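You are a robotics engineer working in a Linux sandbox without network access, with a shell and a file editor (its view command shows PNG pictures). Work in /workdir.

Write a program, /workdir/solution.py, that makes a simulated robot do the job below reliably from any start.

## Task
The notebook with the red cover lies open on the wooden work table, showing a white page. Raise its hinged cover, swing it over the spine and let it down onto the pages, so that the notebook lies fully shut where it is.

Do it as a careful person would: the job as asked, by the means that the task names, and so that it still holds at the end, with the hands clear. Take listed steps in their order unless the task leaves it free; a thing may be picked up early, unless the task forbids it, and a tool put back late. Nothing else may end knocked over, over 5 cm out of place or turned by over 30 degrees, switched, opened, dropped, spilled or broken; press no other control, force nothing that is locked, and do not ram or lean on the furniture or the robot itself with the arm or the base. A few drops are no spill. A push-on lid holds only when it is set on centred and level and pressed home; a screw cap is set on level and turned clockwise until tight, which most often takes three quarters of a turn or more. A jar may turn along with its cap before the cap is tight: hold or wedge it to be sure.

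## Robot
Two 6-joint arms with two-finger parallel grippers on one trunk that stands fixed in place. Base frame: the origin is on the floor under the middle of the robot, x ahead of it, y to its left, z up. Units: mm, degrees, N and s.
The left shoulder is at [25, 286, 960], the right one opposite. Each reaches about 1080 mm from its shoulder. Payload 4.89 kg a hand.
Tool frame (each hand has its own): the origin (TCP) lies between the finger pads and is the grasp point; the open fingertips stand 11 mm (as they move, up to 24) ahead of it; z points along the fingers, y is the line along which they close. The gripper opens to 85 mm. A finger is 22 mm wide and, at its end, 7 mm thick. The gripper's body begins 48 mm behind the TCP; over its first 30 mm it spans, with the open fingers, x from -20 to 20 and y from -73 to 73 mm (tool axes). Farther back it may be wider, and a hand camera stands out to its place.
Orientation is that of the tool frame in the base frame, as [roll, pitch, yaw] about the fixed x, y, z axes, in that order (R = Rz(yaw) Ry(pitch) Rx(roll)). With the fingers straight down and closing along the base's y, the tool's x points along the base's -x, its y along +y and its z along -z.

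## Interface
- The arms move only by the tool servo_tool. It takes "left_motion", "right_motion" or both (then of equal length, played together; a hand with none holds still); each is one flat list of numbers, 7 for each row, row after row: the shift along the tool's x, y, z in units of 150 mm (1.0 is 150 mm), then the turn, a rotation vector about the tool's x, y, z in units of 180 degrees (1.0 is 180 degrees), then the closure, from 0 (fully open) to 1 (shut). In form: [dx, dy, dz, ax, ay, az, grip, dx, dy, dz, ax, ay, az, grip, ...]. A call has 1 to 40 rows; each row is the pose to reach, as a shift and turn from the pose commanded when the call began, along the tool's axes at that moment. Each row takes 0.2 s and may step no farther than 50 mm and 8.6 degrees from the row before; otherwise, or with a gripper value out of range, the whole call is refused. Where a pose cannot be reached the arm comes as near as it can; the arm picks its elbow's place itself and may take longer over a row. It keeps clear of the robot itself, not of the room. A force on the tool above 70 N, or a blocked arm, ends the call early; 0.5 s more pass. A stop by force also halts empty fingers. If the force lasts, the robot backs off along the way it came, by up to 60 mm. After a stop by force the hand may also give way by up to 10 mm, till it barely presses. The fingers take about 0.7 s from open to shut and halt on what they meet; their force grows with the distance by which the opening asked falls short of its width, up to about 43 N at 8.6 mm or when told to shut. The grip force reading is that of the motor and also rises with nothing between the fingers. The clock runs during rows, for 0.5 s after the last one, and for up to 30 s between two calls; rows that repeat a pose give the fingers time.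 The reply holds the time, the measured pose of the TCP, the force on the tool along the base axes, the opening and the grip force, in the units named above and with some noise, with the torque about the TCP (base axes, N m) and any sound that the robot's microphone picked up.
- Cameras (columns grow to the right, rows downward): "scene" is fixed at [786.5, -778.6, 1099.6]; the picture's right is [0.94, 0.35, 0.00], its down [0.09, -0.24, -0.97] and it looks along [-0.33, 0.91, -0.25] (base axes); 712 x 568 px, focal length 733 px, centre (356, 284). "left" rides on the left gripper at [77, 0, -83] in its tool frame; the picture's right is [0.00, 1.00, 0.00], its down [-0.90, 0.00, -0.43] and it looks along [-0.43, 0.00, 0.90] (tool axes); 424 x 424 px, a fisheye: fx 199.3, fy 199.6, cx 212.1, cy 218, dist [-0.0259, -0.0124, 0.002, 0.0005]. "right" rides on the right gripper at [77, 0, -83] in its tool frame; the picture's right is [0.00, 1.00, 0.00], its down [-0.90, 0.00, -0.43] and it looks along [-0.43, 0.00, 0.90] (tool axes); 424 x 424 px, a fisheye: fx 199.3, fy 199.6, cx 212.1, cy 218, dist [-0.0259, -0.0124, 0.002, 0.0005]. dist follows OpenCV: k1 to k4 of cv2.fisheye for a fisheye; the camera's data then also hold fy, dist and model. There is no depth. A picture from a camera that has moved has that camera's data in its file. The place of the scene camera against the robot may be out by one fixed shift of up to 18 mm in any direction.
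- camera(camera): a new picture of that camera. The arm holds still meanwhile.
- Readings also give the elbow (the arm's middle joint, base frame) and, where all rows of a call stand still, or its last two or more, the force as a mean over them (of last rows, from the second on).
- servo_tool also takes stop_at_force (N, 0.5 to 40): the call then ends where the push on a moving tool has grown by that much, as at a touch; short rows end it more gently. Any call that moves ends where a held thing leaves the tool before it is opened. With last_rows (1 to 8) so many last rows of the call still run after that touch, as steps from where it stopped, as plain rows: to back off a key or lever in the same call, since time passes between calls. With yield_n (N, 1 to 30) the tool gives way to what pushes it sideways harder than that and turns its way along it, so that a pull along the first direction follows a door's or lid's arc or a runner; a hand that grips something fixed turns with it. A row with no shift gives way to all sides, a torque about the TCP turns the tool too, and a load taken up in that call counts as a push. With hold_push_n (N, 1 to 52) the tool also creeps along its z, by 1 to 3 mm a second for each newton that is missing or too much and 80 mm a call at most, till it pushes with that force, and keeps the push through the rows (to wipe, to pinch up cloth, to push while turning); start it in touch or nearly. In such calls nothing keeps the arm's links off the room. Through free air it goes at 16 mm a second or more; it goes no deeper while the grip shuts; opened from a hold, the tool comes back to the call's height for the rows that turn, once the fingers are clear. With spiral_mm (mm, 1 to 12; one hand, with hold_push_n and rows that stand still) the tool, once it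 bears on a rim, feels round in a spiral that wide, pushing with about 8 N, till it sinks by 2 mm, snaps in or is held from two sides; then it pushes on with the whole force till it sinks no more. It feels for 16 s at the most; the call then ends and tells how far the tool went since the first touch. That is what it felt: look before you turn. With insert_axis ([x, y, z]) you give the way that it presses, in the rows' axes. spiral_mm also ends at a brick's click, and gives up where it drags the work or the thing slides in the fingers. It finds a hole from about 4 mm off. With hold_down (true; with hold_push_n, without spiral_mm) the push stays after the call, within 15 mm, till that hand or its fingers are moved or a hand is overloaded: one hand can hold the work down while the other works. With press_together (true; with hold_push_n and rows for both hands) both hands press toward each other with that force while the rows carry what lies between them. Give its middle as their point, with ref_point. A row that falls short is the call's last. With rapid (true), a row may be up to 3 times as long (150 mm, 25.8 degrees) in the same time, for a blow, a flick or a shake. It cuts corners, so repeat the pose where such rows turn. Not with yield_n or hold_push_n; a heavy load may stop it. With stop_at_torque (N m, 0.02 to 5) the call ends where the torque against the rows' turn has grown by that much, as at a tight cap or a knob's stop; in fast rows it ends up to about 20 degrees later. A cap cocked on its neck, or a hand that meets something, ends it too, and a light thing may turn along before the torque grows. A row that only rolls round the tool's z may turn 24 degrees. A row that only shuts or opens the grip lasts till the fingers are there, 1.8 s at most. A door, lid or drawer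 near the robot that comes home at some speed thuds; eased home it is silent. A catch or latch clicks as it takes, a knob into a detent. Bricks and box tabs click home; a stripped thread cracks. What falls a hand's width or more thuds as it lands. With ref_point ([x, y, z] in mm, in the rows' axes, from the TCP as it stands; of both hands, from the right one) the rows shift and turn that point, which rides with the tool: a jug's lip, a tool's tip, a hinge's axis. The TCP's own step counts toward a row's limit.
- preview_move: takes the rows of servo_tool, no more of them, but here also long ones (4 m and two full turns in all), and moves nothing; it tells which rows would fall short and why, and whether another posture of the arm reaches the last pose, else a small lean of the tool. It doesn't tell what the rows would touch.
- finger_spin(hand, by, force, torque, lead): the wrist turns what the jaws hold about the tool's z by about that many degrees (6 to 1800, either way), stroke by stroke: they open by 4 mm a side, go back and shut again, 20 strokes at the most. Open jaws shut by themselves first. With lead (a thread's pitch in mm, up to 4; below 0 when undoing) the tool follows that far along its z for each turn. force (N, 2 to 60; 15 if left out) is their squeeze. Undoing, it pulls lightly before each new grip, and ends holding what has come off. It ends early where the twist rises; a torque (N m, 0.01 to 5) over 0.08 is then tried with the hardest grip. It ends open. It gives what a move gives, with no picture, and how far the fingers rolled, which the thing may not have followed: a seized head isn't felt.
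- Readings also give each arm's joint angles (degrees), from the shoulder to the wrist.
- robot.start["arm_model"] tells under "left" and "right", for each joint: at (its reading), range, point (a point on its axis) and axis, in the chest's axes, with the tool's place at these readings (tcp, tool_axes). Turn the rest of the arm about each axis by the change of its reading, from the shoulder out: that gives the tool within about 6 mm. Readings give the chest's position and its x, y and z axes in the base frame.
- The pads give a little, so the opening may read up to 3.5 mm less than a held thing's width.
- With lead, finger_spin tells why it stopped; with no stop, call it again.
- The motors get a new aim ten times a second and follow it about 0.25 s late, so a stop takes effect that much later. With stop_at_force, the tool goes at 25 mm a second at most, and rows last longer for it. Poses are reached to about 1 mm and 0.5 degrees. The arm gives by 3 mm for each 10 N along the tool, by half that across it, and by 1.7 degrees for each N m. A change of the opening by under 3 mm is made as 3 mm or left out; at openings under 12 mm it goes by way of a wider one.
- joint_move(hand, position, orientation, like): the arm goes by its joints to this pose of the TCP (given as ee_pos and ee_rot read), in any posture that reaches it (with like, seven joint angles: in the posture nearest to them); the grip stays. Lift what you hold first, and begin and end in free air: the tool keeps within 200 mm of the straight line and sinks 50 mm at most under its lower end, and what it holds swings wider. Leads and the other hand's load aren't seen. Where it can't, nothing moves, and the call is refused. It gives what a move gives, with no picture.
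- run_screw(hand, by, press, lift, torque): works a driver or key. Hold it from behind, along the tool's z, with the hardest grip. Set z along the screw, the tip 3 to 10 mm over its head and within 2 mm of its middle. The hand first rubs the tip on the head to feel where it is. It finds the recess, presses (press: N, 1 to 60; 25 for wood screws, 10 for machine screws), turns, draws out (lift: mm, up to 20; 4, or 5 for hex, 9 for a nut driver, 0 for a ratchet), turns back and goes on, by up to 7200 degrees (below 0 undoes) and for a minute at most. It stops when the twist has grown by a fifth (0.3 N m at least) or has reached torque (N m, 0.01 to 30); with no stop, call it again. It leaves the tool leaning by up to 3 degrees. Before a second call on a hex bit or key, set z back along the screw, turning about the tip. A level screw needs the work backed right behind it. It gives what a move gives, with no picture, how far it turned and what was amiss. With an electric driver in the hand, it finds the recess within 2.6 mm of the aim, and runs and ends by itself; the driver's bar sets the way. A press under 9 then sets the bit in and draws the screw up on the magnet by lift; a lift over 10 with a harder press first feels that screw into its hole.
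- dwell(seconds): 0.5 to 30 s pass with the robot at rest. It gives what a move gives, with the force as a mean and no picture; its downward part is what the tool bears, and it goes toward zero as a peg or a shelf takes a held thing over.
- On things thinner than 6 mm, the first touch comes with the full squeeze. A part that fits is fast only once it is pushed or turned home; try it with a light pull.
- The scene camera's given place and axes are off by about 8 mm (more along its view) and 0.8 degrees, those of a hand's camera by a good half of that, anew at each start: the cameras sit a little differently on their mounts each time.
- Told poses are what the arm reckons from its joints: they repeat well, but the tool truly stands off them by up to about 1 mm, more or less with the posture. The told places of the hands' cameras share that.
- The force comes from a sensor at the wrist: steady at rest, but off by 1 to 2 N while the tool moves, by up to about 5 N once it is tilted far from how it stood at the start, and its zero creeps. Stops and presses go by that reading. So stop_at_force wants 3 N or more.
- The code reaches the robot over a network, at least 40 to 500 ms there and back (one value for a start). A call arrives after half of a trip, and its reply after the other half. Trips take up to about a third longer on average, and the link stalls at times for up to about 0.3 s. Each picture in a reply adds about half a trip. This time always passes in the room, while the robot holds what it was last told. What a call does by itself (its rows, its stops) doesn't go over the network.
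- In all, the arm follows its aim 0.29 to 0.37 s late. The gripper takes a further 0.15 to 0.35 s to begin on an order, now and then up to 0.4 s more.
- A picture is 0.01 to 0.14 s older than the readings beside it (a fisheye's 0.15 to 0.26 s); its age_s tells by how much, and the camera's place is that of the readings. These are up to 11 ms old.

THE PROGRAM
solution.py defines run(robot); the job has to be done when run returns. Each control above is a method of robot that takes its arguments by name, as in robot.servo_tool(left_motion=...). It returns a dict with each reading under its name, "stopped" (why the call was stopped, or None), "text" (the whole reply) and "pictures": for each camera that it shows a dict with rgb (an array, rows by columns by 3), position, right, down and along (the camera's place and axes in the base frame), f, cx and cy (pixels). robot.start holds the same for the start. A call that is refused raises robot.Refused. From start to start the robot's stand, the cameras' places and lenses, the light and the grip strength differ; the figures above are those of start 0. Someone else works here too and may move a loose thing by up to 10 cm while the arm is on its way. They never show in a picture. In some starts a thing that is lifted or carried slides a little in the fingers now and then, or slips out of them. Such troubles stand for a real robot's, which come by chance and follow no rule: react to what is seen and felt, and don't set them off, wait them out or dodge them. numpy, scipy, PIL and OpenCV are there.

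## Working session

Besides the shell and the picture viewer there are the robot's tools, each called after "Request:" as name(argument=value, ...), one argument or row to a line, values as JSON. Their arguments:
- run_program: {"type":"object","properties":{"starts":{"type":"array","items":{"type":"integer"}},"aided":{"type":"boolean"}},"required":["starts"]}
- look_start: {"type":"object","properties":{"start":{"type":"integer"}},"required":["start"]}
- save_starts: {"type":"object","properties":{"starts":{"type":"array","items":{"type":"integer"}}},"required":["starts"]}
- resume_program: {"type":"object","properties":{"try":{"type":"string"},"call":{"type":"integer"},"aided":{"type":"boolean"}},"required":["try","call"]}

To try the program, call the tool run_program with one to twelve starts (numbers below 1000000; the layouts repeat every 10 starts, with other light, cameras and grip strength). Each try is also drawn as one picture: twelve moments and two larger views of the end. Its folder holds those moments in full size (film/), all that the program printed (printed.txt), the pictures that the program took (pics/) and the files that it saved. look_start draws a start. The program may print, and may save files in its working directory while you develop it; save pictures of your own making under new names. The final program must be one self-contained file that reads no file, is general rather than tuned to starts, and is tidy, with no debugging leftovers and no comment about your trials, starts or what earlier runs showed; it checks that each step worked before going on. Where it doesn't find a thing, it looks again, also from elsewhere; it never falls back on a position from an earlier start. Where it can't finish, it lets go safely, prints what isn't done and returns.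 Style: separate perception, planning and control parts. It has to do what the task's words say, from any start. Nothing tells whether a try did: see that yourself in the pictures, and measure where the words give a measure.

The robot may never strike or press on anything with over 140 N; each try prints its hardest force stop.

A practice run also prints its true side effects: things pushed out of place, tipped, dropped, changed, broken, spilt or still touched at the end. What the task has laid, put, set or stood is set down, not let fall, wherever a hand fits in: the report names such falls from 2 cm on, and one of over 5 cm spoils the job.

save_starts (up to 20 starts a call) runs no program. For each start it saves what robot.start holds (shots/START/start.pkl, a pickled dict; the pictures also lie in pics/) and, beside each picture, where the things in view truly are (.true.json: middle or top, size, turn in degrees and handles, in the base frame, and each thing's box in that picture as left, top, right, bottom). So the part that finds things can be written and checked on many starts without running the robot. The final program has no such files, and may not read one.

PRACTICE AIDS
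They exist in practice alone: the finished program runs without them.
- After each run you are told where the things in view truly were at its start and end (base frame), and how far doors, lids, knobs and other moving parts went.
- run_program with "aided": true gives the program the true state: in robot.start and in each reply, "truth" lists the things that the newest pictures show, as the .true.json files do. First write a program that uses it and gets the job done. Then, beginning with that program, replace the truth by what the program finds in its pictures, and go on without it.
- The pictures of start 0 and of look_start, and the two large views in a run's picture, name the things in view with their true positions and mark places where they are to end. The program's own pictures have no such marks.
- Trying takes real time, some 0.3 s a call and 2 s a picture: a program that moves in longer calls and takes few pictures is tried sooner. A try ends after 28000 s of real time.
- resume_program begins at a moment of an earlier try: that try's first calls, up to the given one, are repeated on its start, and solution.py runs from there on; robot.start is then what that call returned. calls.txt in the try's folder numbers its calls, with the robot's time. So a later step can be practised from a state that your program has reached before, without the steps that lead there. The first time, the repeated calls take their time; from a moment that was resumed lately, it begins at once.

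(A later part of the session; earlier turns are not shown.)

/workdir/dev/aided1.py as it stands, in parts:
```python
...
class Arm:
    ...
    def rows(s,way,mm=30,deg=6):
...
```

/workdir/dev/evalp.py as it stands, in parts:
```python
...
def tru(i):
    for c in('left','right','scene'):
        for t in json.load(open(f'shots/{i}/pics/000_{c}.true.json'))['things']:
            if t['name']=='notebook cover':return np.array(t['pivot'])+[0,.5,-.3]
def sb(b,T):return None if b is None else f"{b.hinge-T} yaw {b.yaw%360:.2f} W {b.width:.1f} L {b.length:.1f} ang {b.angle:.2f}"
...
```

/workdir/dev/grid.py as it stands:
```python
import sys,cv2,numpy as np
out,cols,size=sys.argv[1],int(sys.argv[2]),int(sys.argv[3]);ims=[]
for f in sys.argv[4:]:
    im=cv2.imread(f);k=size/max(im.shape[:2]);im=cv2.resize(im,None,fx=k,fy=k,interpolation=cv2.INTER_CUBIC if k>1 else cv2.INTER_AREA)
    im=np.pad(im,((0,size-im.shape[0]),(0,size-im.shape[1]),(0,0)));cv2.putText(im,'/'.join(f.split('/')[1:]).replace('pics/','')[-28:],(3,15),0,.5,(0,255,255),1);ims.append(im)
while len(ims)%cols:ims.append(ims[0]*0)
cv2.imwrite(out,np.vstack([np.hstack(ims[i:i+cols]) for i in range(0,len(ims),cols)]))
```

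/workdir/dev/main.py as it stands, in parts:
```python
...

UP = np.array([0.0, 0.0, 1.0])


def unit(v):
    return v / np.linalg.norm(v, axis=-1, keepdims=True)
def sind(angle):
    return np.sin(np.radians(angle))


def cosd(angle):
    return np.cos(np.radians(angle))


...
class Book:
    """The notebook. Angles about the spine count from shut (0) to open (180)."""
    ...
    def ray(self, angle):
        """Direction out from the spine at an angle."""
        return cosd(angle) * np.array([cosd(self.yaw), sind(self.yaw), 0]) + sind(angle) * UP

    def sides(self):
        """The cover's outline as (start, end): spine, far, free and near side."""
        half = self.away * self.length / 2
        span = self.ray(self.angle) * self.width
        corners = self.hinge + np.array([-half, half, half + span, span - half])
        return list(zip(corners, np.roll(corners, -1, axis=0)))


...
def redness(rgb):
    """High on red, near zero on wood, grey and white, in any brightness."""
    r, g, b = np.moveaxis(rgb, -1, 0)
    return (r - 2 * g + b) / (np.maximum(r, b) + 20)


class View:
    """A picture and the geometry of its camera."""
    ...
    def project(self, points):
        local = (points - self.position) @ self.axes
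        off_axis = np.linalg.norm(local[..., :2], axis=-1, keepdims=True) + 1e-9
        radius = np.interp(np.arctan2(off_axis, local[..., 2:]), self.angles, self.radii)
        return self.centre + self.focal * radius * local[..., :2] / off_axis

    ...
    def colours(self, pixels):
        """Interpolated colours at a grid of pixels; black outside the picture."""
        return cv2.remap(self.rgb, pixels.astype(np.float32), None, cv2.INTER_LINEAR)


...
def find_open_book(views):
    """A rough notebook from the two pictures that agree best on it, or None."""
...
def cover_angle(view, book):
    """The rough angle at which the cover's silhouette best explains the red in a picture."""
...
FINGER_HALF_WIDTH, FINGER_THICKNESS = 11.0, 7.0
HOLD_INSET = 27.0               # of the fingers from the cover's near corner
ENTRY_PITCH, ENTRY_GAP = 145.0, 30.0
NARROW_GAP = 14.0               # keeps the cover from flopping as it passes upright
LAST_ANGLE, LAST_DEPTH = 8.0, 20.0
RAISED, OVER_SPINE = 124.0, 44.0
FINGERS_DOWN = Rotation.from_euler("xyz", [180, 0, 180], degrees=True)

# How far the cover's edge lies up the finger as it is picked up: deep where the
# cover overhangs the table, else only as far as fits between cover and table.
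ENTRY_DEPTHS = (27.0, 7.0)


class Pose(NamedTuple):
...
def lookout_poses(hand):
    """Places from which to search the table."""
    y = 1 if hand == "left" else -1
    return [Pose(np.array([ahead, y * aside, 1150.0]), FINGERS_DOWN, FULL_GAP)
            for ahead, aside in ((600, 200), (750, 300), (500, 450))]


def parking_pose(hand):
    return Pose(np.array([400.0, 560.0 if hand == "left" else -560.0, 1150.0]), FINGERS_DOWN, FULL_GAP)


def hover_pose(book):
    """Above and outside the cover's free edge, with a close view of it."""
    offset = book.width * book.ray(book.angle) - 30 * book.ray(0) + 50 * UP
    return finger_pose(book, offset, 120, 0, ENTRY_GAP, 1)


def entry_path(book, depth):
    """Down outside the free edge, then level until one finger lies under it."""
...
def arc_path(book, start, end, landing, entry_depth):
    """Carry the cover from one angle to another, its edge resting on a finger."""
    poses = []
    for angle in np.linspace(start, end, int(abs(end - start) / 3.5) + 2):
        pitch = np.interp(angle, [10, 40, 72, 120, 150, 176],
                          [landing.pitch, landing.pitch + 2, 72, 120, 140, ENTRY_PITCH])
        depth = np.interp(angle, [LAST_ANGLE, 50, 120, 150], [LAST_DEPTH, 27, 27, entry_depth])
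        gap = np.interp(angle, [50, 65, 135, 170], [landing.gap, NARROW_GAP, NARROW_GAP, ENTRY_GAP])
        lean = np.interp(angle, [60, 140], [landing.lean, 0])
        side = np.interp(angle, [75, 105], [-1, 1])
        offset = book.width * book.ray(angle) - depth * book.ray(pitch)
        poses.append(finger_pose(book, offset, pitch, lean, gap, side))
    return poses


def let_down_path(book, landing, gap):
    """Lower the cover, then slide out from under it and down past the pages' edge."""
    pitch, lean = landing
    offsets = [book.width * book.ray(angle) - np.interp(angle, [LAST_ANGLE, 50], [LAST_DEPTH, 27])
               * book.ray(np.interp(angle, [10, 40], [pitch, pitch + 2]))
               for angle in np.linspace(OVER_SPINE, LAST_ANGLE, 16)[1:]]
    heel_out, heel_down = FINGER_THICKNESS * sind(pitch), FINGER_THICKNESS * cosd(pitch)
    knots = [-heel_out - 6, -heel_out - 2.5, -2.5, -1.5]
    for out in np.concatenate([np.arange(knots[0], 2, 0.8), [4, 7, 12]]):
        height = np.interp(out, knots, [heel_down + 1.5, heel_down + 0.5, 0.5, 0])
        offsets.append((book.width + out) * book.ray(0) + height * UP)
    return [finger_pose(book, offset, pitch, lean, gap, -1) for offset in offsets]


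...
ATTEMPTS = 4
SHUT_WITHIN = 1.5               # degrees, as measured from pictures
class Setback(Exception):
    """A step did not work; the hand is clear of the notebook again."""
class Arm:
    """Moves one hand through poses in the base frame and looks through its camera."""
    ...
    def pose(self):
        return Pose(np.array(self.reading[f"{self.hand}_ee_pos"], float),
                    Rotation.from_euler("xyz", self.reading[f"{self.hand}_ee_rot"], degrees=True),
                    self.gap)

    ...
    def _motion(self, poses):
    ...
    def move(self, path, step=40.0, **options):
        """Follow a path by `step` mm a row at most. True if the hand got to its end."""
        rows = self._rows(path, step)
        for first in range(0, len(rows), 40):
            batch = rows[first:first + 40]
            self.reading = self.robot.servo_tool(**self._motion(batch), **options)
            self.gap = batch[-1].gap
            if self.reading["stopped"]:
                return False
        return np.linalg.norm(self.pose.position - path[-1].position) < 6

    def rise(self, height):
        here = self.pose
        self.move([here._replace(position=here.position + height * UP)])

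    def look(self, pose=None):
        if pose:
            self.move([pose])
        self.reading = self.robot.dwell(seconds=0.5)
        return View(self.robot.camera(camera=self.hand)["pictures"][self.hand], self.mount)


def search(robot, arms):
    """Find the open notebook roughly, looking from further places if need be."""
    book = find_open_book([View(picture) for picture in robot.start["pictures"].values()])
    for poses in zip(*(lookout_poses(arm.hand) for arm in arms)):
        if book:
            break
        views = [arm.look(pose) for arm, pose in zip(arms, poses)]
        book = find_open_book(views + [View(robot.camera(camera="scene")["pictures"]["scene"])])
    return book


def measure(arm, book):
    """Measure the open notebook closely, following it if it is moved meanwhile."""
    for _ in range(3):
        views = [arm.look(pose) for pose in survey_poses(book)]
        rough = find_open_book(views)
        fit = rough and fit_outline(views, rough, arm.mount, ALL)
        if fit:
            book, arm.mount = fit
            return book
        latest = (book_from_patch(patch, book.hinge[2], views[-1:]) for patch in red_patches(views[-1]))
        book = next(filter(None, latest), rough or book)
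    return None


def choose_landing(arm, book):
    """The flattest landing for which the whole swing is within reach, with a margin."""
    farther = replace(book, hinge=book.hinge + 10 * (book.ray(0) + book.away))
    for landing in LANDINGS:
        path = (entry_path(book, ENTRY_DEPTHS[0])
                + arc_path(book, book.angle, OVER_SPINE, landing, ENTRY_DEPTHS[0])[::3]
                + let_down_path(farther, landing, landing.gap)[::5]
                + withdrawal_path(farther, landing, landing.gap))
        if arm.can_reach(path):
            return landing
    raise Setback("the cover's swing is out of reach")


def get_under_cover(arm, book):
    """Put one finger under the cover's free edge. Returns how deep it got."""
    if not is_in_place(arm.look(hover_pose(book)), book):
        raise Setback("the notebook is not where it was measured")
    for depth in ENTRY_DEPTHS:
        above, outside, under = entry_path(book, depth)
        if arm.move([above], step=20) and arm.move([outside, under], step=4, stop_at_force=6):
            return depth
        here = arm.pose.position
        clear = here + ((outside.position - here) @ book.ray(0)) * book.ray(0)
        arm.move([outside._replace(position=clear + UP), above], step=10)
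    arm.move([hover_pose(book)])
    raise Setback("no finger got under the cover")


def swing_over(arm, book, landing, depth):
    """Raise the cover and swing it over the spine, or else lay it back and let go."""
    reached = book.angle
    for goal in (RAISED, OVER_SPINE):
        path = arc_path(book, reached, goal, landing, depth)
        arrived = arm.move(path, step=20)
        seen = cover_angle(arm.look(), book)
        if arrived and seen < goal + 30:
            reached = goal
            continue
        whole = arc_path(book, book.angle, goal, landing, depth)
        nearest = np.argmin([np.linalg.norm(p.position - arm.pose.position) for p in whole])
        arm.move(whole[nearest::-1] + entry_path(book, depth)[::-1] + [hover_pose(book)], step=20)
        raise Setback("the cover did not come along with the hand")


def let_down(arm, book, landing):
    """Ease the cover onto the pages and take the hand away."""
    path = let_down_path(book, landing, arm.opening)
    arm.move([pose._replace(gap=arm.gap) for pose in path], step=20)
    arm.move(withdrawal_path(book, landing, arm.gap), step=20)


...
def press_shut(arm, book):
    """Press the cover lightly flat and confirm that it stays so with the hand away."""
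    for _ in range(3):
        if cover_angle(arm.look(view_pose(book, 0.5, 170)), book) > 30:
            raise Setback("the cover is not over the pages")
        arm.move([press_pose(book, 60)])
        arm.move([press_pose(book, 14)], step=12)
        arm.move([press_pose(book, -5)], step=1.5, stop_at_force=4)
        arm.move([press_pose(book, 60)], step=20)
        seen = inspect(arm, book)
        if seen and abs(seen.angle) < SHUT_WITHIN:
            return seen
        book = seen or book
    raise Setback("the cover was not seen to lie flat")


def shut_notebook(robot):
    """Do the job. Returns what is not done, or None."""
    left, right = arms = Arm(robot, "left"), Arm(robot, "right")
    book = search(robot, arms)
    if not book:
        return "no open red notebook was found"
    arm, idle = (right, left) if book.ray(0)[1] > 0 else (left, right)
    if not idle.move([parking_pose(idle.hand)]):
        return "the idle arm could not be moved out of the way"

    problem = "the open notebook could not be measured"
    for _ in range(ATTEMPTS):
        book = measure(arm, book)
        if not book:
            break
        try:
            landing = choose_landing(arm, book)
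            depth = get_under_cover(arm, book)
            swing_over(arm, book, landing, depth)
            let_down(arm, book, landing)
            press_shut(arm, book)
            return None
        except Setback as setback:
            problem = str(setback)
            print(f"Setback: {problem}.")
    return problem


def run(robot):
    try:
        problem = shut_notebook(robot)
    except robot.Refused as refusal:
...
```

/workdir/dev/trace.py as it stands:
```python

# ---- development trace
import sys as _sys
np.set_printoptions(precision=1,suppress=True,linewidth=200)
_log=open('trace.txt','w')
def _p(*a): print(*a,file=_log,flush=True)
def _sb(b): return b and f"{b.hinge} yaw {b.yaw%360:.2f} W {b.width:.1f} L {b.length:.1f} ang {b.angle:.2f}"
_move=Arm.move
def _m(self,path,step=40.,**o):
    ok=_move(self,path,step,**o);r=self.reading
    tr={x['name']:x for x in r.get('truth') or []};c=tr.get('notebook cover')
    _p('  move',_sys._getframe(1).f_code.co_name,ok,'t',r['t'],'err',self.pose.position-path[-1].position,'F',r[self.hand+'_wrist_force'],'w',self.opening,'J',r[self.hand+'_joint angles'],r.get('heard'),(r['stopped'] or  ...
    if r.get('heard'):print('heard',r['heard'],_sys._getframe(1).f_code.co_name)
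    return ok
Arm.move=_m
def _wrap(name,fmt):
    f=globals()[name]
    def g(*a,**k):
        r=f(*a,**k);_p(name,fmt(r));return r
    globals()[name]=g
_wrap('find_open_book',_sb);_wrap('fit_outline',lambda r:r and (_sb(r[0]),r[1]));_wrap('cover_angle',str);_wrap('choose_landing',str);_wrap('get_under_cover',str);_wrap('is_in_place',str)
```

```bash
cd /workdir && ls runs/006_start12/pics | head -40; cat dev/evalp.py | head -50; python3 dev/grid.py /tmp/g.png 3 424 $(ls runs/006_start12/pics/*right.png | tail -6)
```

```text
000_left.json
000_left.png
000_right.json
000_right.png
000_scene.json
000_scene.png
005_right.json
005_right.png
009_right.json
009_right.png
012_right.json
012_right.png
016_right.json
016_right.png
021_right.json
021_right.png
028_right.json
028_right.png
032_right.json
032_right.png
039_right.json
039_right.png
047_right.json
047_right.png
051_right.json
051_right.png
import sys,glob,json,pickle,time,cv2,numpy as np
sys.path.insert(0,'dev');import main as M
np.set_printoptions(precision=1,suppress=True,linewidth=200)
def pic(f):
    p=json.load(open(f[:-4]+'.json'));p['rgb']=cv2.imread(f)[...,::-1];return p
def tru(i):
    for c in('left','right','scene'):
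        for t in json.load(open(f'shots/{i}/pics/000_{c}.true.json'))['things']:
            if t['name']=='notebook cover':return np.array(t['pivot'])+[0,.5,-.3]
def sb(b,T):return None if b is None else f"{b.hinge-T} yaw {b.yaw%360:.2f} W {b.width:.1f} L {b.length:.1f} ang {b.angle:.2f}"
if __name__=='__main__':
  for i in range(20):
    s=pickle.load(open(f'shots/{i}/start.pkl','rb'))
    print(i,sb(M.find_open_book([M.View(p) for p in s['pictures'].values()]),tru(i)))
  for i in range(12):
    fs=sorted(glob.glob(f'runs/004_start{i}/pics/*_right.png'));T=tru(i);t=time.time()
    V=[M.View(pic(f)) for f in fs[1:4]]
    b=M.find_open_book(V);r=M.fit_outline(V,b,np.zeros(6),M.ALL)
    if r is None:print(i,'FAIL',sb(b,T));continue
    b,m=r
    print(i,sb(b,T),m,round(time.time()-t,1),np.array([[M.side_support(v,b,s,1.5) for s in range(4)] for v in V]).ravel())
    W=[M.View(pic(f),m) for f in fs[4:]]
    c=M.fit_outline(W[3:],M.replace(b,angle=0),m,M.PLACE_AND_ANGLE)
    print('     near',[round(M.side_support(W[0],b,s,5),2) for s in (2,3)],'angles',[M.cover_angle(v,b) for v in V+W],'shut',c and sb(c[0],T),c and np.array([[M.side_support(v,c[0],s,1.5) for s in range(4)] for v in W[3:]]).ravel())
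```

View /tmp/g.png

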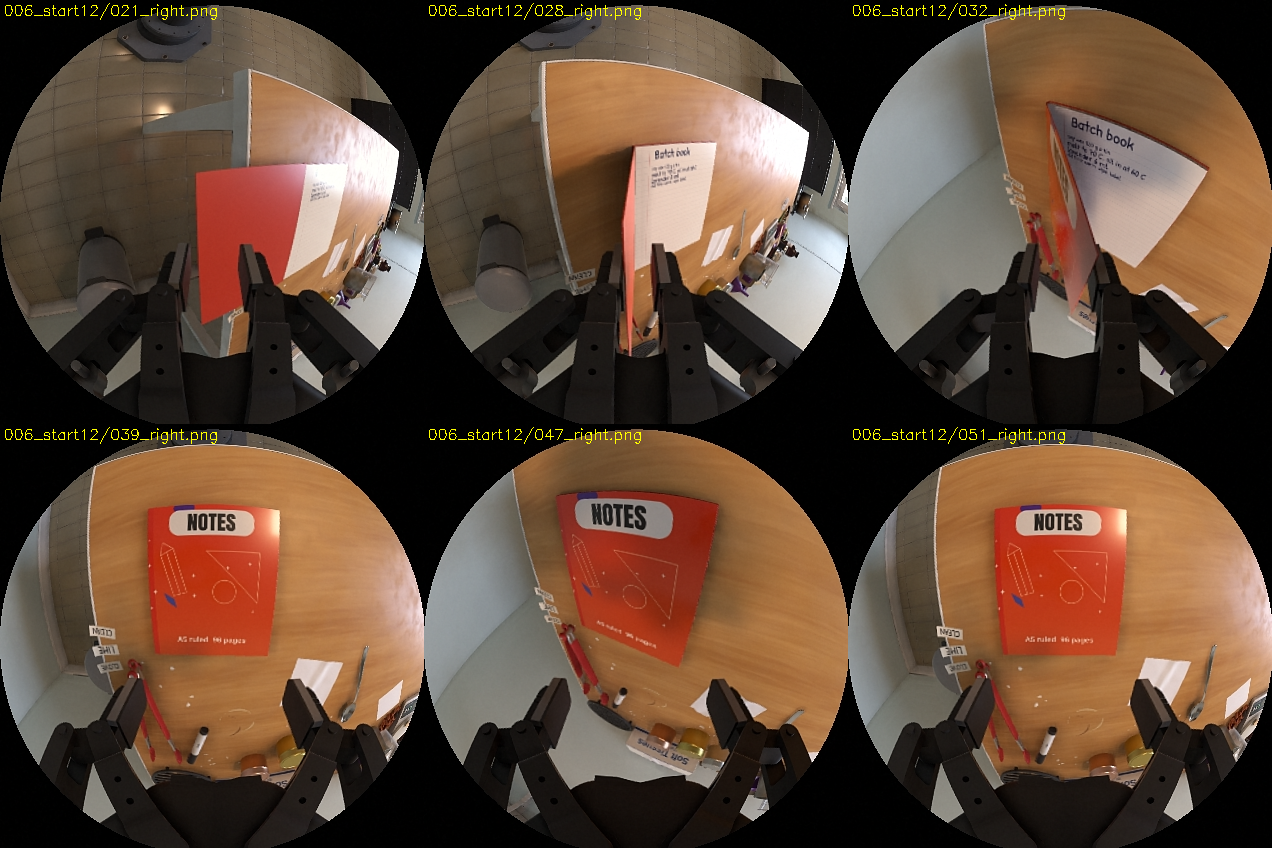

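```bash
cd /workdir && cp dev/main.py dev/main_v1.py && python3 - <<'EOF'
s=open('dev/main.py').read()
def rep(a,b):
    global s
    assert s.count(a)==1,(s.count(a),a)
    s=s.replace(a,b)

rep('''UP = np.array([0.0, 0.0, 1.0])

''','''UP = np.array([0.0, 0.0, 1.0])
SPINE_RIM = 1.4                 # the binding stands out this far behind the hinge's axis

''')
rep('''        span = self.ray(self.angle) * self.width
        corners = self.hinge + np.array([-half, half, half + span, span - half])
''','''        inner, outer = np.outer([-SPINE_RIM, self.width], self.ray(self.angle))
        corners = self.hinge + np.array([inner - half, inner + half, outer + half, outer - half])
''')

rep('''HOLD_INSET = 27.0               # of the fingers from the cover's near corner
ENTRY_PITCH, ENTRY_GAP = 145.0, 30.0
NARROW_GAP = 14.0               # keeps the cover from flopping as it passes upright
LAST_ANGLE, LAST_DEPTH = 8.0, 20.0
RAISED, OVER_SPINE = 124.0, 44.0
FINGERS_DOWN = Rotation.from_euler("xyz", [180, 0, 180], degrees=True)

# How far the cover's edge lies up the finger as it is picked up: deep where the
# cover overhangs the table, else only as far as fits between cover and table.
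ENTRY_DEPTHS = (27.0, 7.0)
''','''HOLD_INSET = 27.0               # of the fingers from the cover's near corner
ENTRY_PITCH, ENTRY_GAP = 145.0, 30.0
NARROW_GAP = 14.0               # keeps the cover from flopping as it passes upright
FINGERS_DOWN = Rotation.from_euler("xyz", [180, 0, 180], degrees=True)

# Angles of the cover: where the swing is checked, and where the finger starts to slide out.
RAISED, OVER_SPINE, LAST_ANGLE = 124.0, 44.0, 8.0

# How far the cover's edge lies up the finger: as it is carried, as the finger starts
# to slide out, and as it is picked up where the table leaves little room under it.
FULL_DEPTH, LAST_DEPTH, SHALLOW_DEPTH = 27.0, 20.0, 7.0
''')

rep('''        pitch = np.interp(angle, [10, 40, 72, 120, 150, 176],
                          [landing.pitch, landing.pitch + 2, 72, 120, 140, ENTRY_PITCH])
        depth = np.interp(angle, [LAST_ANGLE, 50, 120, 150], [LAST_DEPTH, 27, 27, entry_depth])
''','''        pitch = np.interp(angle, [OVER_SPINE, 72, 120, 150, 176], [landing.pitch, 72, 120, 140, ENTRY_PITCH])
        depth = np.interp(angle, [120, 150], [FULL_DEPTH, entry_depth])
''')

rep('''def let_down_path(book, landing, gap):
    """Lower the cover, then slide out from under it and down past the pages' edge."""
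    pitch, lean = landing
    offsets = [book.width * book.ray(angle) - np.interp(angle, [LAST_ANGLE, 50], [LAST_DEPTH, 27])
               * book.ray(np.interp(angle, [10, 40], [pitch, pitch + 2]))
               for angle in np.linspace(OVER_SPINE, LAST_ANGLE, 16)[1:]]
    heel_out, heel_down = FINGER_THICKNESS * sind(pitch), FINGER_THICKNESS * cosd(pitch)
    knots = [-heel_out - 6, -heel_out - 2.5, -2.5, -1.5]
''','''def retreat_path(book, angle, landing):
    """Back along the arc and out, just above where the open cover lies.

    This lays the cover back if it is in the hand, and passes over it if it is not.
    """
    nearly_open = replace(book, angle=book.angle - 5)
    return (arc_path(book, min(angle, nearly_open.angle), nearly_open.angle, landing, SHALLOW_DEPTH)
            + entry_path(nearly_open, SHALLOW_DEPTH)[::-1] + [hover_pose(book)])


def let_down_path(book, landing, gap):
    """Lower the cover, then slide out from under it and down past the pages' edge."""
    pitch, lean = landing
    offsets = [book.width * book.ray(angle) - depth * book.ray(pitch)
               for angle, depth in np.linspace((OVER_SPINE, FULL_DEPTH), (LAST_ANGLE, LAST_DEPTH), 16)[1:]]
    heel_out, heel_down = FINGER_THICKNESS * sind(pitch), FINGER_THICKNESS * cosd(pitch)
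    knots = [-heel_out - 6, -heel_out - 2.5, -2.5, -1.5]
''')

rep('''            for ahead, aside in ((600, 200), (750, 300), (500, 450))]''','''            for ahead, aside in ((600, 250), (750, 300), (500, 450))]''')

rep('''            batch = rows[first:first + 40]
            self.reading = self.robot.servo_tool(**self._motion(batch), **options)
            self.gap = batch[-1].gap
''','''            batch = rows[first:first + 40]
            try:
                self.reading = self.robot.servo_tool(**self._motion(batch), **options)
            except self.robot.Refused:
                return False
            self.gap = batch[-1].gap
''')
rep('''    def rise(self, height):
        here = self.pose
        self.move([here._replace(position=here.position + height * UP)])

''','')

i=s.index('def search(robot, arms):');j=s.index('def measure(arm, book):')
s=s[:i]+'''def search(robot, arms):
    """Look for the open notebook from one pair of places after another, or return None."""
    for poses in zip(*(lookout_poses(arm.hand) for arm in arms)):
        views = [arm.look(pose) for arm, pose in zip(arms, poses)]
        book = find_open_book(views + [View(robot.camera(camera="scene")["pictures"]["scene"])])
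        if book:
            return book
    return None


def clear_the_way(arms, book):
    """Park the arm on the side of the pages and return the one on the side of the cover."""
    idle, arm = arms if book.ray(0)[1] > 0 else arms[::-1]
    if not idle.move([parking_pose(idle.hand)]):
        raise Setback("the idle arm did not get out of the way")
    return arm


'''+s[j:]

rep('''        path = (entry_path(book, ENTRY_DEPTHS[0])
                + arc_path(book, book.angle, OVER_SPINE, landing, ENTRY_DEPTHS[0])[::3]
''','''        path = (entry_path(book, FULL_DEPTH)
                + arc_path(book, book.angle, OVER_SPINE, landing, FULL_DEPTH)[::3]
''')
rep('''    """Put one finger under the cover's free edge. Returns how deep it got."""''',
    '''    """Put one finger under the cover's free edge, deep if it overhangs. Returns the depth."""''')
rep('''    for depth in ENTRY_DEPTHS:''','''    for depth in (FULL_DEPTH, SHALLOW_DEPTH):''')

i=s.index('def swing_over(arm');j=s.index('def let_down(arm')
s=s[:i]+'''def swing_over(arm, book, landing, depth):
    """Raise the cover and swing it over the spine, or else lay it back and let go."""
    for start, goal in ((book.angle, RAISED), (RAISED, OVER_SPINE)):
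        arrived = arm.move(arc_path(book, start, goal, landing, depth), step=20)
        if not arrived or cover_angle(arm.look(), book) > goal + 30:
            arm.move(retreat_path(book, book.angle_of(arm.pose.position), landing), step=20)
            raise Setback("the cover did not come along with the hand")


'''+s[j:]
rep('''    def sides(self):''','''    def angle_of(self, point):
        """The angle at which a point lies."""
        offset = point - self.hinge
        return 90 - np.degrees(np.arctan2(offset @ self.ray(0), offset[2]))

    def sides(self):''')

i=s.index('def shut_notebook(robot):')
s=s[:i]+'''def shut_notebook(robot):
    """Do the job, starting afresh after a setback. True once it is seen to be done."""
    arms = Arm(robot, "left"), Arm(robot, "right")
    book = find_open_book([View(picture) for picture in robot.start["pictures"].values()])
    for _ in range(ATTEMPTS):
        book = book or search(robot, arms)
        if not book:
            print("No open red notebook is in sight.")
            break
        try:
            arm = clear_the_way(arms, book)
            book = measure(arm, book)
            if not book:
                raise Setback("the open notebook could not be measured")
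            landing = choose_landing(arm, book)
            depth = get_under_cover(arm, book)
            swing_over(arm, book, landing, depth)
            let_down(arm, book, landing)
            press_shut(arm, book)
            return True
        except (Setback, robot.Refused) as setback:
            print(f"Setback: {setback}.")
    return False


def run(robot):
    if shut_notebook(robot):
        print("Done: the notebook lies shut.")
    else:
        print("Not done: the notebook was not seen to lie shut.")
'''
rep('''        if seen and abs(seen.angle) < SHUT_WITHIN:
            return seen
''','''        if seen and abs(seen.angle) < SHUT_WITHIN:
            return
''')
open('dev/main.py','w').write(s)
EOF
python3 -c "
import sys;sys.path.insert(0,'dev');import main" && cat dev/main.py dev/trace.py > solution.py; python3 dev/evalp.py | tail -24 | grep -v near | cut -c1-110
```

```text
0 [-2.4 -2.9 -0.9] yaw 90.29 W 163.0 L 202.8 ang 177.25 [ 0.8 -4.  -1.3  0.2 -0.2 -0.4] 0.3 [1. 1. 1. 1. 1. 1.
1 [ 1.1 -0.2 -0.9] yaw 90.15 W 165.9 L 206.4 ang 177.37 [ 2.6 -0.2 -3.  -0.  -0.3 -0.1] 0.3 [1.  1.  1.  1.  1
2 [1.2 0.  0.3] yaw 90.22 W 174.2 L 216.5 ang 177.26 [ 6.9  9.8  1.1  0.1 -0.   0.1] 0.3 [1.  1.  1.  1.  1.  
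3 [-0.9 -0.8 -0.4] yaw 89.81 W 164.8 L 205.2 ang 177.63 [ 4.5  1.9  2.1 -0.2 -0.2  0.1] 0.2 [1.  1.  1.  1.  1
4 [ 0.4 -1.5  0.1] yaw 89.48 W 165.3 L 205.7 ang 177.91 [-0.3  2.2  3.  -0.2  0.2  0.3] 0.3 [1.  1.  1.  1.  1
5 [-0.4 -0.1 -0.9] yaw 89.88 W 162.9 L 203.2 ang 177.69 [-1.1 -2.5 -3.9 -0.4 -0.1  0. ] 0.2 [1.  1.  1.  1.  1
6 [-1.2 -1.1 -1.1] yaw 89.68 W 170.6 L 212.2 ang 177.73 [1.2 1.7 6.7 0.2 0.6 0.2] 0.2 [1. 1. 1. 1. 1. 1. 1. 1.
7 [ 0.3 -0.7  0. ] yaw 89.82 W 169.0 L 210.5 ang 177.84 [-1.2  2.3 -0.  -0.3  0.2  0.2] 0.2 [1. 1. 1. 1. 1. 1.
8 [-0.1 -0.2 -0.7] yaw 89.66 W 165.5 L 206.3 ang 178.10 [ 7.1 -1.  -2.1 -0.6  0.2  0.3] 0.2 [1.  1.  1.  1.  1
9 [-0.8 -0.5 -0.7] yaw 89.96 W 165.2 L 205.6 ang 177.42 [ 0.9  1.9  1.5  0.1  0.1 -0.3] 0.3 [1.  1.  1.  1.  1
10 [ 1.5  0.9 -0.2] yaw 89.95 W 167.0 L 207.9 ang 177.70 [ 1.2  1.2  2.  -0.2 -0.  -0.3] 0.2 [1.  1.  1.  1.  
11 [-1.2 -2.   0.3] yaw 89.83 W 169.2 L 210.7 ang 177.60 [ 0.6  1.6  0.6 -0.2 -0.1 -0.2] 0.3 [1.  1.  1.  1.  
```

Request:
save_starts(
  starts=[20,21,22,23,24,25,26,27,28,29,30,31,32,33,34,35,36,37,38,39],
)

```text
shots/20: start.pkl, pics/000_scene.true.json, pics/000_right.true.json, pics/000_left.true.json
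shots/21: start.pkl, pics/000_scene.true.json, pics/000_right.true.json, pics/000_left.true.json
shots/22: start.pkl, pics/000_scene.true.json, pics/000_right.true.json, pics/000_left.true.json
shots/23: start.pkl, pics/000_scene.true.json, pics/000_right.true.json, pics/000_left.true.json
shots/24: start.pkl, pics/000_scene.true.json, pics/000_right.true.json, pics/000_left.true.json
shots/25: start.pkl, pics/000_scene.true.json, pics/000_right.true.json, pics/000_left.true.json
shots/26: start.pkl, pics/000_scene.true.json, pics/000_right.true.json, pics/000_left.true.json
shots/27: start.pkl, pics/000_scene.true.json, pics/000_right.true.json, pics/000_left.true.json
shots/28: start.pkl, pics/000_scene.true.json, pics/000_right.true.json, pics/000_left.true.json
shots/29: start.pkl, pics/000_scene.true.json, pics/000_right.true.json, pics/000_left.true.json
shots/30: start.pkl, pics/000_scene.true.json, pics/000_right.true.json, pics/000_left.true.json
shots/31: start.pkl, pics/000_scene.true.json, pics/000_right.true.json, pics/000_left.true.json
shots/32: start.pkl, pics/000_scene.true.json, pics/000_right.true.json, pics/000_left.true.json
shots/33: start.pkl, pics/000_scene.true.json, pics/000_right.true.json, pics/000_left.true.json
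shots/34: start.pkl, pics/000_scene.true.json, pics/000_right.true.json, pics/000_left.true.json
shots/35: start.pkl, pics/000_scene.true.json, pics/000_right.true.json, pics/000_left.true.json
shots/36: start.pkl, pics/000_scene.true.json, pics/000_right.true.json, pics/000_left.true.json
shots/37: start.pkl, pics/000_scene.true.json, pics/000_right.true.json, pics/000_left.true.json
shots/38: start.pkl, pics/000_scene.true.json, pics/000_right.true.json, pics/000_left.true.json
shots/39: start.pkl, pics/000_scene.true.json, pics/000_right.true.json, pics/000_left.true.json
```

```bash
cd /workdir && cat > dev/colour.py <<'EOF'
import sys;sys.path.insert(0,'dev')
from evalp import *
import os
for i in sorted(int(d) for d in os.listdir('shots')):
    s=pickle.load(open(f'shots/{i}/start.pkl','rb'));T=tru(i)
    V={k:M.View(p) for k,p in s['pictures'].items()}
    b=M.Book(T,90,165,205,178)
    out=[]
    for k in ('left','right','scene'):
        v=V[k]
        def samp(y0,y1,x0=-70,x1=70):
            X,Y=np.meshgrid(np.linspace(x0,x1,15),np.linspace(y0,y1,15))
            c=v.colours(v.project(T+np.stack([X,Y,0*X],-1))).reshape(-1,3);return c[c.max(-1)>45]
        c=samp(-140,-30);w=samp(200,300,-100,40)
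        f=lambda c,q:np.percentile(M.redness(c),q) if len(c)>20 else np.nan
        out.append(f"{k[0]} cov {f(c,20):.2f} wood {f(w,90):5.2f} br {np.median(c[:,0]) if len(c) else 0:3.0f}")
    print(i,' | '.join(out),sb(M.find_open_book(list(V.values())),T))
EOF
python3 dev/colour.py
```

```text
0 l cov 0.53 wood  0.00 br 152 | r cov 0.51 wood  0.10 br 144 | s cov 0.19 wood  0.08 br 176 [ 1.5 -3.5  4.3] yaw 90.17 W 165.5 L 209.8 ang 180.00
1 l cov 0.55 wood -0.01 br 185 | r cov 0.51 wood  0.08 br 165 | s cov 0.52 wood  0.01 br 146 [ 4.1  1.2 -3.2] yaw 89.89 W 167.0 L 214.1 ang 180.00
2 l cov 0.54 wood -0.01 br 202 | r cov 0.53 wood -0.02 br 180 | s cov 0.53 wood  0.03 br 207 [-2.4 -4.3  2.9] yaw 90.39 W 170.6 L 216.3 ang 180.00
3 l cov 0.55 wood  0.02 br 153 | r cov 0.50 wood -0.02 br 129 | s cov 0.51 wood  0.02 br 174 [-1.3 -3.6 -0.4] yaw 90.08 W 166.9 L 212.1 ang 180.00
4 l cov 0.55 wood  0.01 br 174 | r cov 0.54 wood  0.05 br 168 | s cov 0.51 wood -0.02 br 164 [-3.  -5.   4.8] yaw 89.42 W 166.7 L 212.0 ang 180.00
5 l cov 0.54 wood  0.02 br 166 | r cov 0.53 wood  0.04 br 142 | s cov 0.48 wood  0.10 br 190 [-3.3 -3.   3.9] yaw 89.90 W 164.3 L 206.2 ang 180.00
6 l cov 0.56 wood -0.01 br 186 | r cov 0.52 wood  0.03 br 173 | s cov 0.54 wood -0.03 br 224 [ 0.4 -1.6  3.5] yaw 89.83 W 169.5 L 215.2 ang 180.00
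7 l cov 0.54 wood  0.03 br 159 | r cov 0.52 wood  0.03 br 146 | s cov 0.51 wood  0.00 br 166 [-4.3 -2.8  8.5] yaw 90.50 W 165.0 L 210.4 ang 180.00
8 l cov 0.54 wood  0.02 br 174 | r cov 0.51 wood  0.10 br 142 | s cov 0.51 wood  0.02 br 111 [ -2.  -11.6   3.2] yaw 89.49 W 163.6 L 209.5 ang 180.00
9 l cov 0.57 wood  0.02 br 224 | r cov 0.51 wood  0.09 br 201 | s cov 0.56 wood   nan br 242 [-0.9 -4.8  5.6] yaw 89.86 W 164.3 L 209.5 ang 180.00
10 l cov 0.54 wood  0.03 br 142 | r cov 0.53 wood  0.07 br 119 | s cov 0.50 wood  0.05 br 123 [-1.8  1.4  4.1] yaw 89.63 W 167.7 L 209.1 ang 180.00
11 l cov 0.53 wood  0.01 br 151 | r cov 0.52 wood  0.06 br 137 | s cov 0.54 wood  0.00 br 151 [-4.6 -2.7 10.3] yaw 89.69 W 165.2 L 209.8 ang 180.00
12 l cov 0.57 wood  0.05 br 188 | r cov 0.55 wood  0.05 br 176 | s cov 0.55 wood  0.05 br 181 [ 19.5  18.7 -25.3] yaw 90.06 W 169.2 L 223.7 ang 180.00
13 l cov 0.53 wood -0.01 br 147 | r cov 0.51 wood  0.10 br 142 | s cov 0.46 wood  0.04 br 129 [ 4.  -6.3 -0.8] yaw 89.66 W 162.8 L 207.6 ang 180.00
14 l cov 0.55 wood  0.00 br 186 | r cov 0.53 wood  0.06 br 155 | s cov 0.53 wood  0.06 br 176 [-3.3 -5.   5. ] yaw 89.94 W 165.0 L 207.0 ang 180.00
15 l cov 0.54 wood -0.02 br 167 | r cov 0.52 wood  0.12 br 170 | s cov 0.51 wood  0.03 br 182 [ -1.9   7.5 -12.9] yaw 89.53 W 178.0 L 220.6 ang 180.00
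16 l cov 0.56 wood  0.03 br 165 | r cov 0.55 wood  0.06 br 154 | s cov 0.50 wood  0.10 br 178 [ 5.1 -0.3  5.3] yaw 89.98 W 168.6 L 211.9 ang 180.00
17 l cov 0.55 wood  0.01 br 162 | r cov 0.53 wood  0.11 br 187 | s cov 0.52 wood  0.03 br 183 [ 3.7  4.  -6.2] yaw 88.90 W 170.2 L 217.0 ang 180.00
18 l cov 0.55 wood  0.01 br 163 | r cov 0.55 wood  0.04 br 156 | s cov 0.53 wood  0.01 br 161 [ 1.8  7.5 -7. ] yaw 90.25 W 178.0 L 208.1 ang 180.00
19 l cov 0.54 wood  0.02 br 128 | r cov 0.52 wood  0.07 br 143 | s cov 0.53 wood  0.01 br 164 [ 6.2 -0.2 -7. ] yaw 89.97 W 166.9 L 213.2 ang 180.00
20 l cov 0.56 wood  0.04 br 185 | r cov 0.52 wood  0.10 br 170 | s cov 0.55 wood   nan br 171 [-1.6 -1.4 -4.5] yaw 89.38 W 168.7 L 213.7 ang 180.00
21 l cov 0.55 wood  0.02 br 151 | r cov 0.54 wood  0.07 br 150 | s cov 0.52 wood   nan br 148 [-4.6 -3.5 14.9] yaw 90.22 W 162.7 L 206.9 ang 180.00
22 l cov 0.54 wood  0.02 br 150 | r cov 0.54 wood  0.05 br 142 | s cov 0.51 wood  0.09 br 151 [-6.9 -7.2 15.8] yaw 89.66 W 164.4 L 207.3 ang 180.00
23 l cov 0.55 wood  0.04 br 152 | r cov 0.48 wood  0.07 br 148 | s cov 0.28 wood  0.09 br 121 [-0.  -4.6 -2.6] yaw 89.94 W 165.4 L 210.6 ang 180.00
24 l cov 0.55 wood  0.04 br 180 | r cov 0.55 wood  0.05 br 177 | s cov 0.50 wood  0.04 br 137 [-5.8  3.   7.3] yaw 90.47 W 169.3 L 210.0 ang 180.00
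25 l cov 0.55 wood -0.01 br 206 | r cov 0.53 wood  0.04 br 178 | s cov 0.52 wood  0.01 br 210 [  9.1  -0.3 -24. ] yaw 90.36 W 164.3 L 232.5 ang 180.00
26 l cov 0.54 wood -0.01 br 163 | r cov 0.53 wood  0.05 br 183 | s cov 0.54 wood -0.02 br 209 [-3.8  6.1 -8.3] yaw 89.98 W 174.8 L 235.5 ang 180.00
27 l cov 0.54 wood  0.00 br 148 | r cov 0.52 wood  0.05 br 158 | s cov 0.49 wood   nan br 142 [ -6.  -11.8   2.3] yaw 90.03 W 165.5 L 210.5 ang 180.00
28 l cov 0.53 wood -0.01 br 145 | r cov 0.54 wood  0.04 br 145 | s cov 0.38 wood  0.08 br 135 [ 6.2 -4.3 10.7] yaw 88.66 W 160.6 L 207.8 ang 180.00
29 l cov 0.55 wood  0.03 br 132 | r cov 0.51 wood  0.07 br 141 | s cov 0.52 wood  0.03 br 145 [ 2.   0.2 -1.2] yaw 89.82 W 159.6 L 211.6 ang 180.00
30 l cov 0.54 wood -0.00 br 217 | r cov 0.54 wood  0.06 br 156 | s cov 0.50 wood -0.01 br 180 [ 12.6  -3.5 -22.2] yaw 90.00 W 176.3 L 225.1 ang 180.00
31 l cov 0.55 wood  0.02 br 169 | r cov 0.54 wood  0.12 br 153 | s cov 0.55 wood   nan br 157 [ 2.3 11.6  1. ] yaw 90.65 W 178.3 L 223.1 ang 180.00
32 l cov 0.54 wood  0.02 br 163 | r cov 0.51 wood -0.00 br 140 | s cov 0.52 wood  0.01 br 146 [ 13.   -0.1 -19.6] yaw 89.59 W 179.8 L 224.7 ang 180.00
33 l cov 0.54 wood  0.01 br 183 | r cov 0.52 wood  0.07 br 162 | s cov 0.39 wood  0.10 br 161 [-1.6  2.2  9.7] yaw 90.14 W 163.9 L 210.3 ang 180.00
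34 l cov 0.55 wood -0.00 br 217 | r cov 0.53 wood  0.06 br 175 | s cov 0.54 wood  0.00 br 227 [ 4.4 -3.9  2.5] yaw 89.49 W 167.2 L 210.8 ang 180.00
35 l cov 0.57 wood  0.04 br 190 | r cov 0.55 wood  0.06 br 161 | s cov 0.50 wood  0.12 br 166 [ 3.4 -9.1 -0.7] yaw 89.62 W 169.2 L 211.7 ang 180.00
36 l cov 0.55 wood  0.03 br 162 | r cov 0.54 wood  0.08 br 201 | s cov 0.52 wood  0.05 br 208 [ 8.9 -6.4 -7.7] yaw 89.94 W 169.7 L 214.8 ang 180.00
37 l cov 0.57 wood  0.03 br 162 | r cov 0.54 wood  0.12 br 141 | s cov 0.54 wood  0.04 br 213 [-6.2  2.5 -0.7] yaw 90.09 W 166.4 L 210.6 ang 180.00
38 l cov 0.55 wood  0.01 br 188 | r cov 0.52 wood  0.04 br 185 | s cov 0.50 wood  0.02 br 201 [ 6.5  7.1 -1.2] yaw 89.82 W 167.0 L 217.8 ang 180.00
39 l cov 0.53 wood -0.01 br 148 | r cov 0.53 wood -0.00 br 180 | s cov 0.50 wood  0.05 br 172 [ 7.1 -0.5  4.4] yaw 89.32 W 158.7 L 212.3 ang 180.00
```

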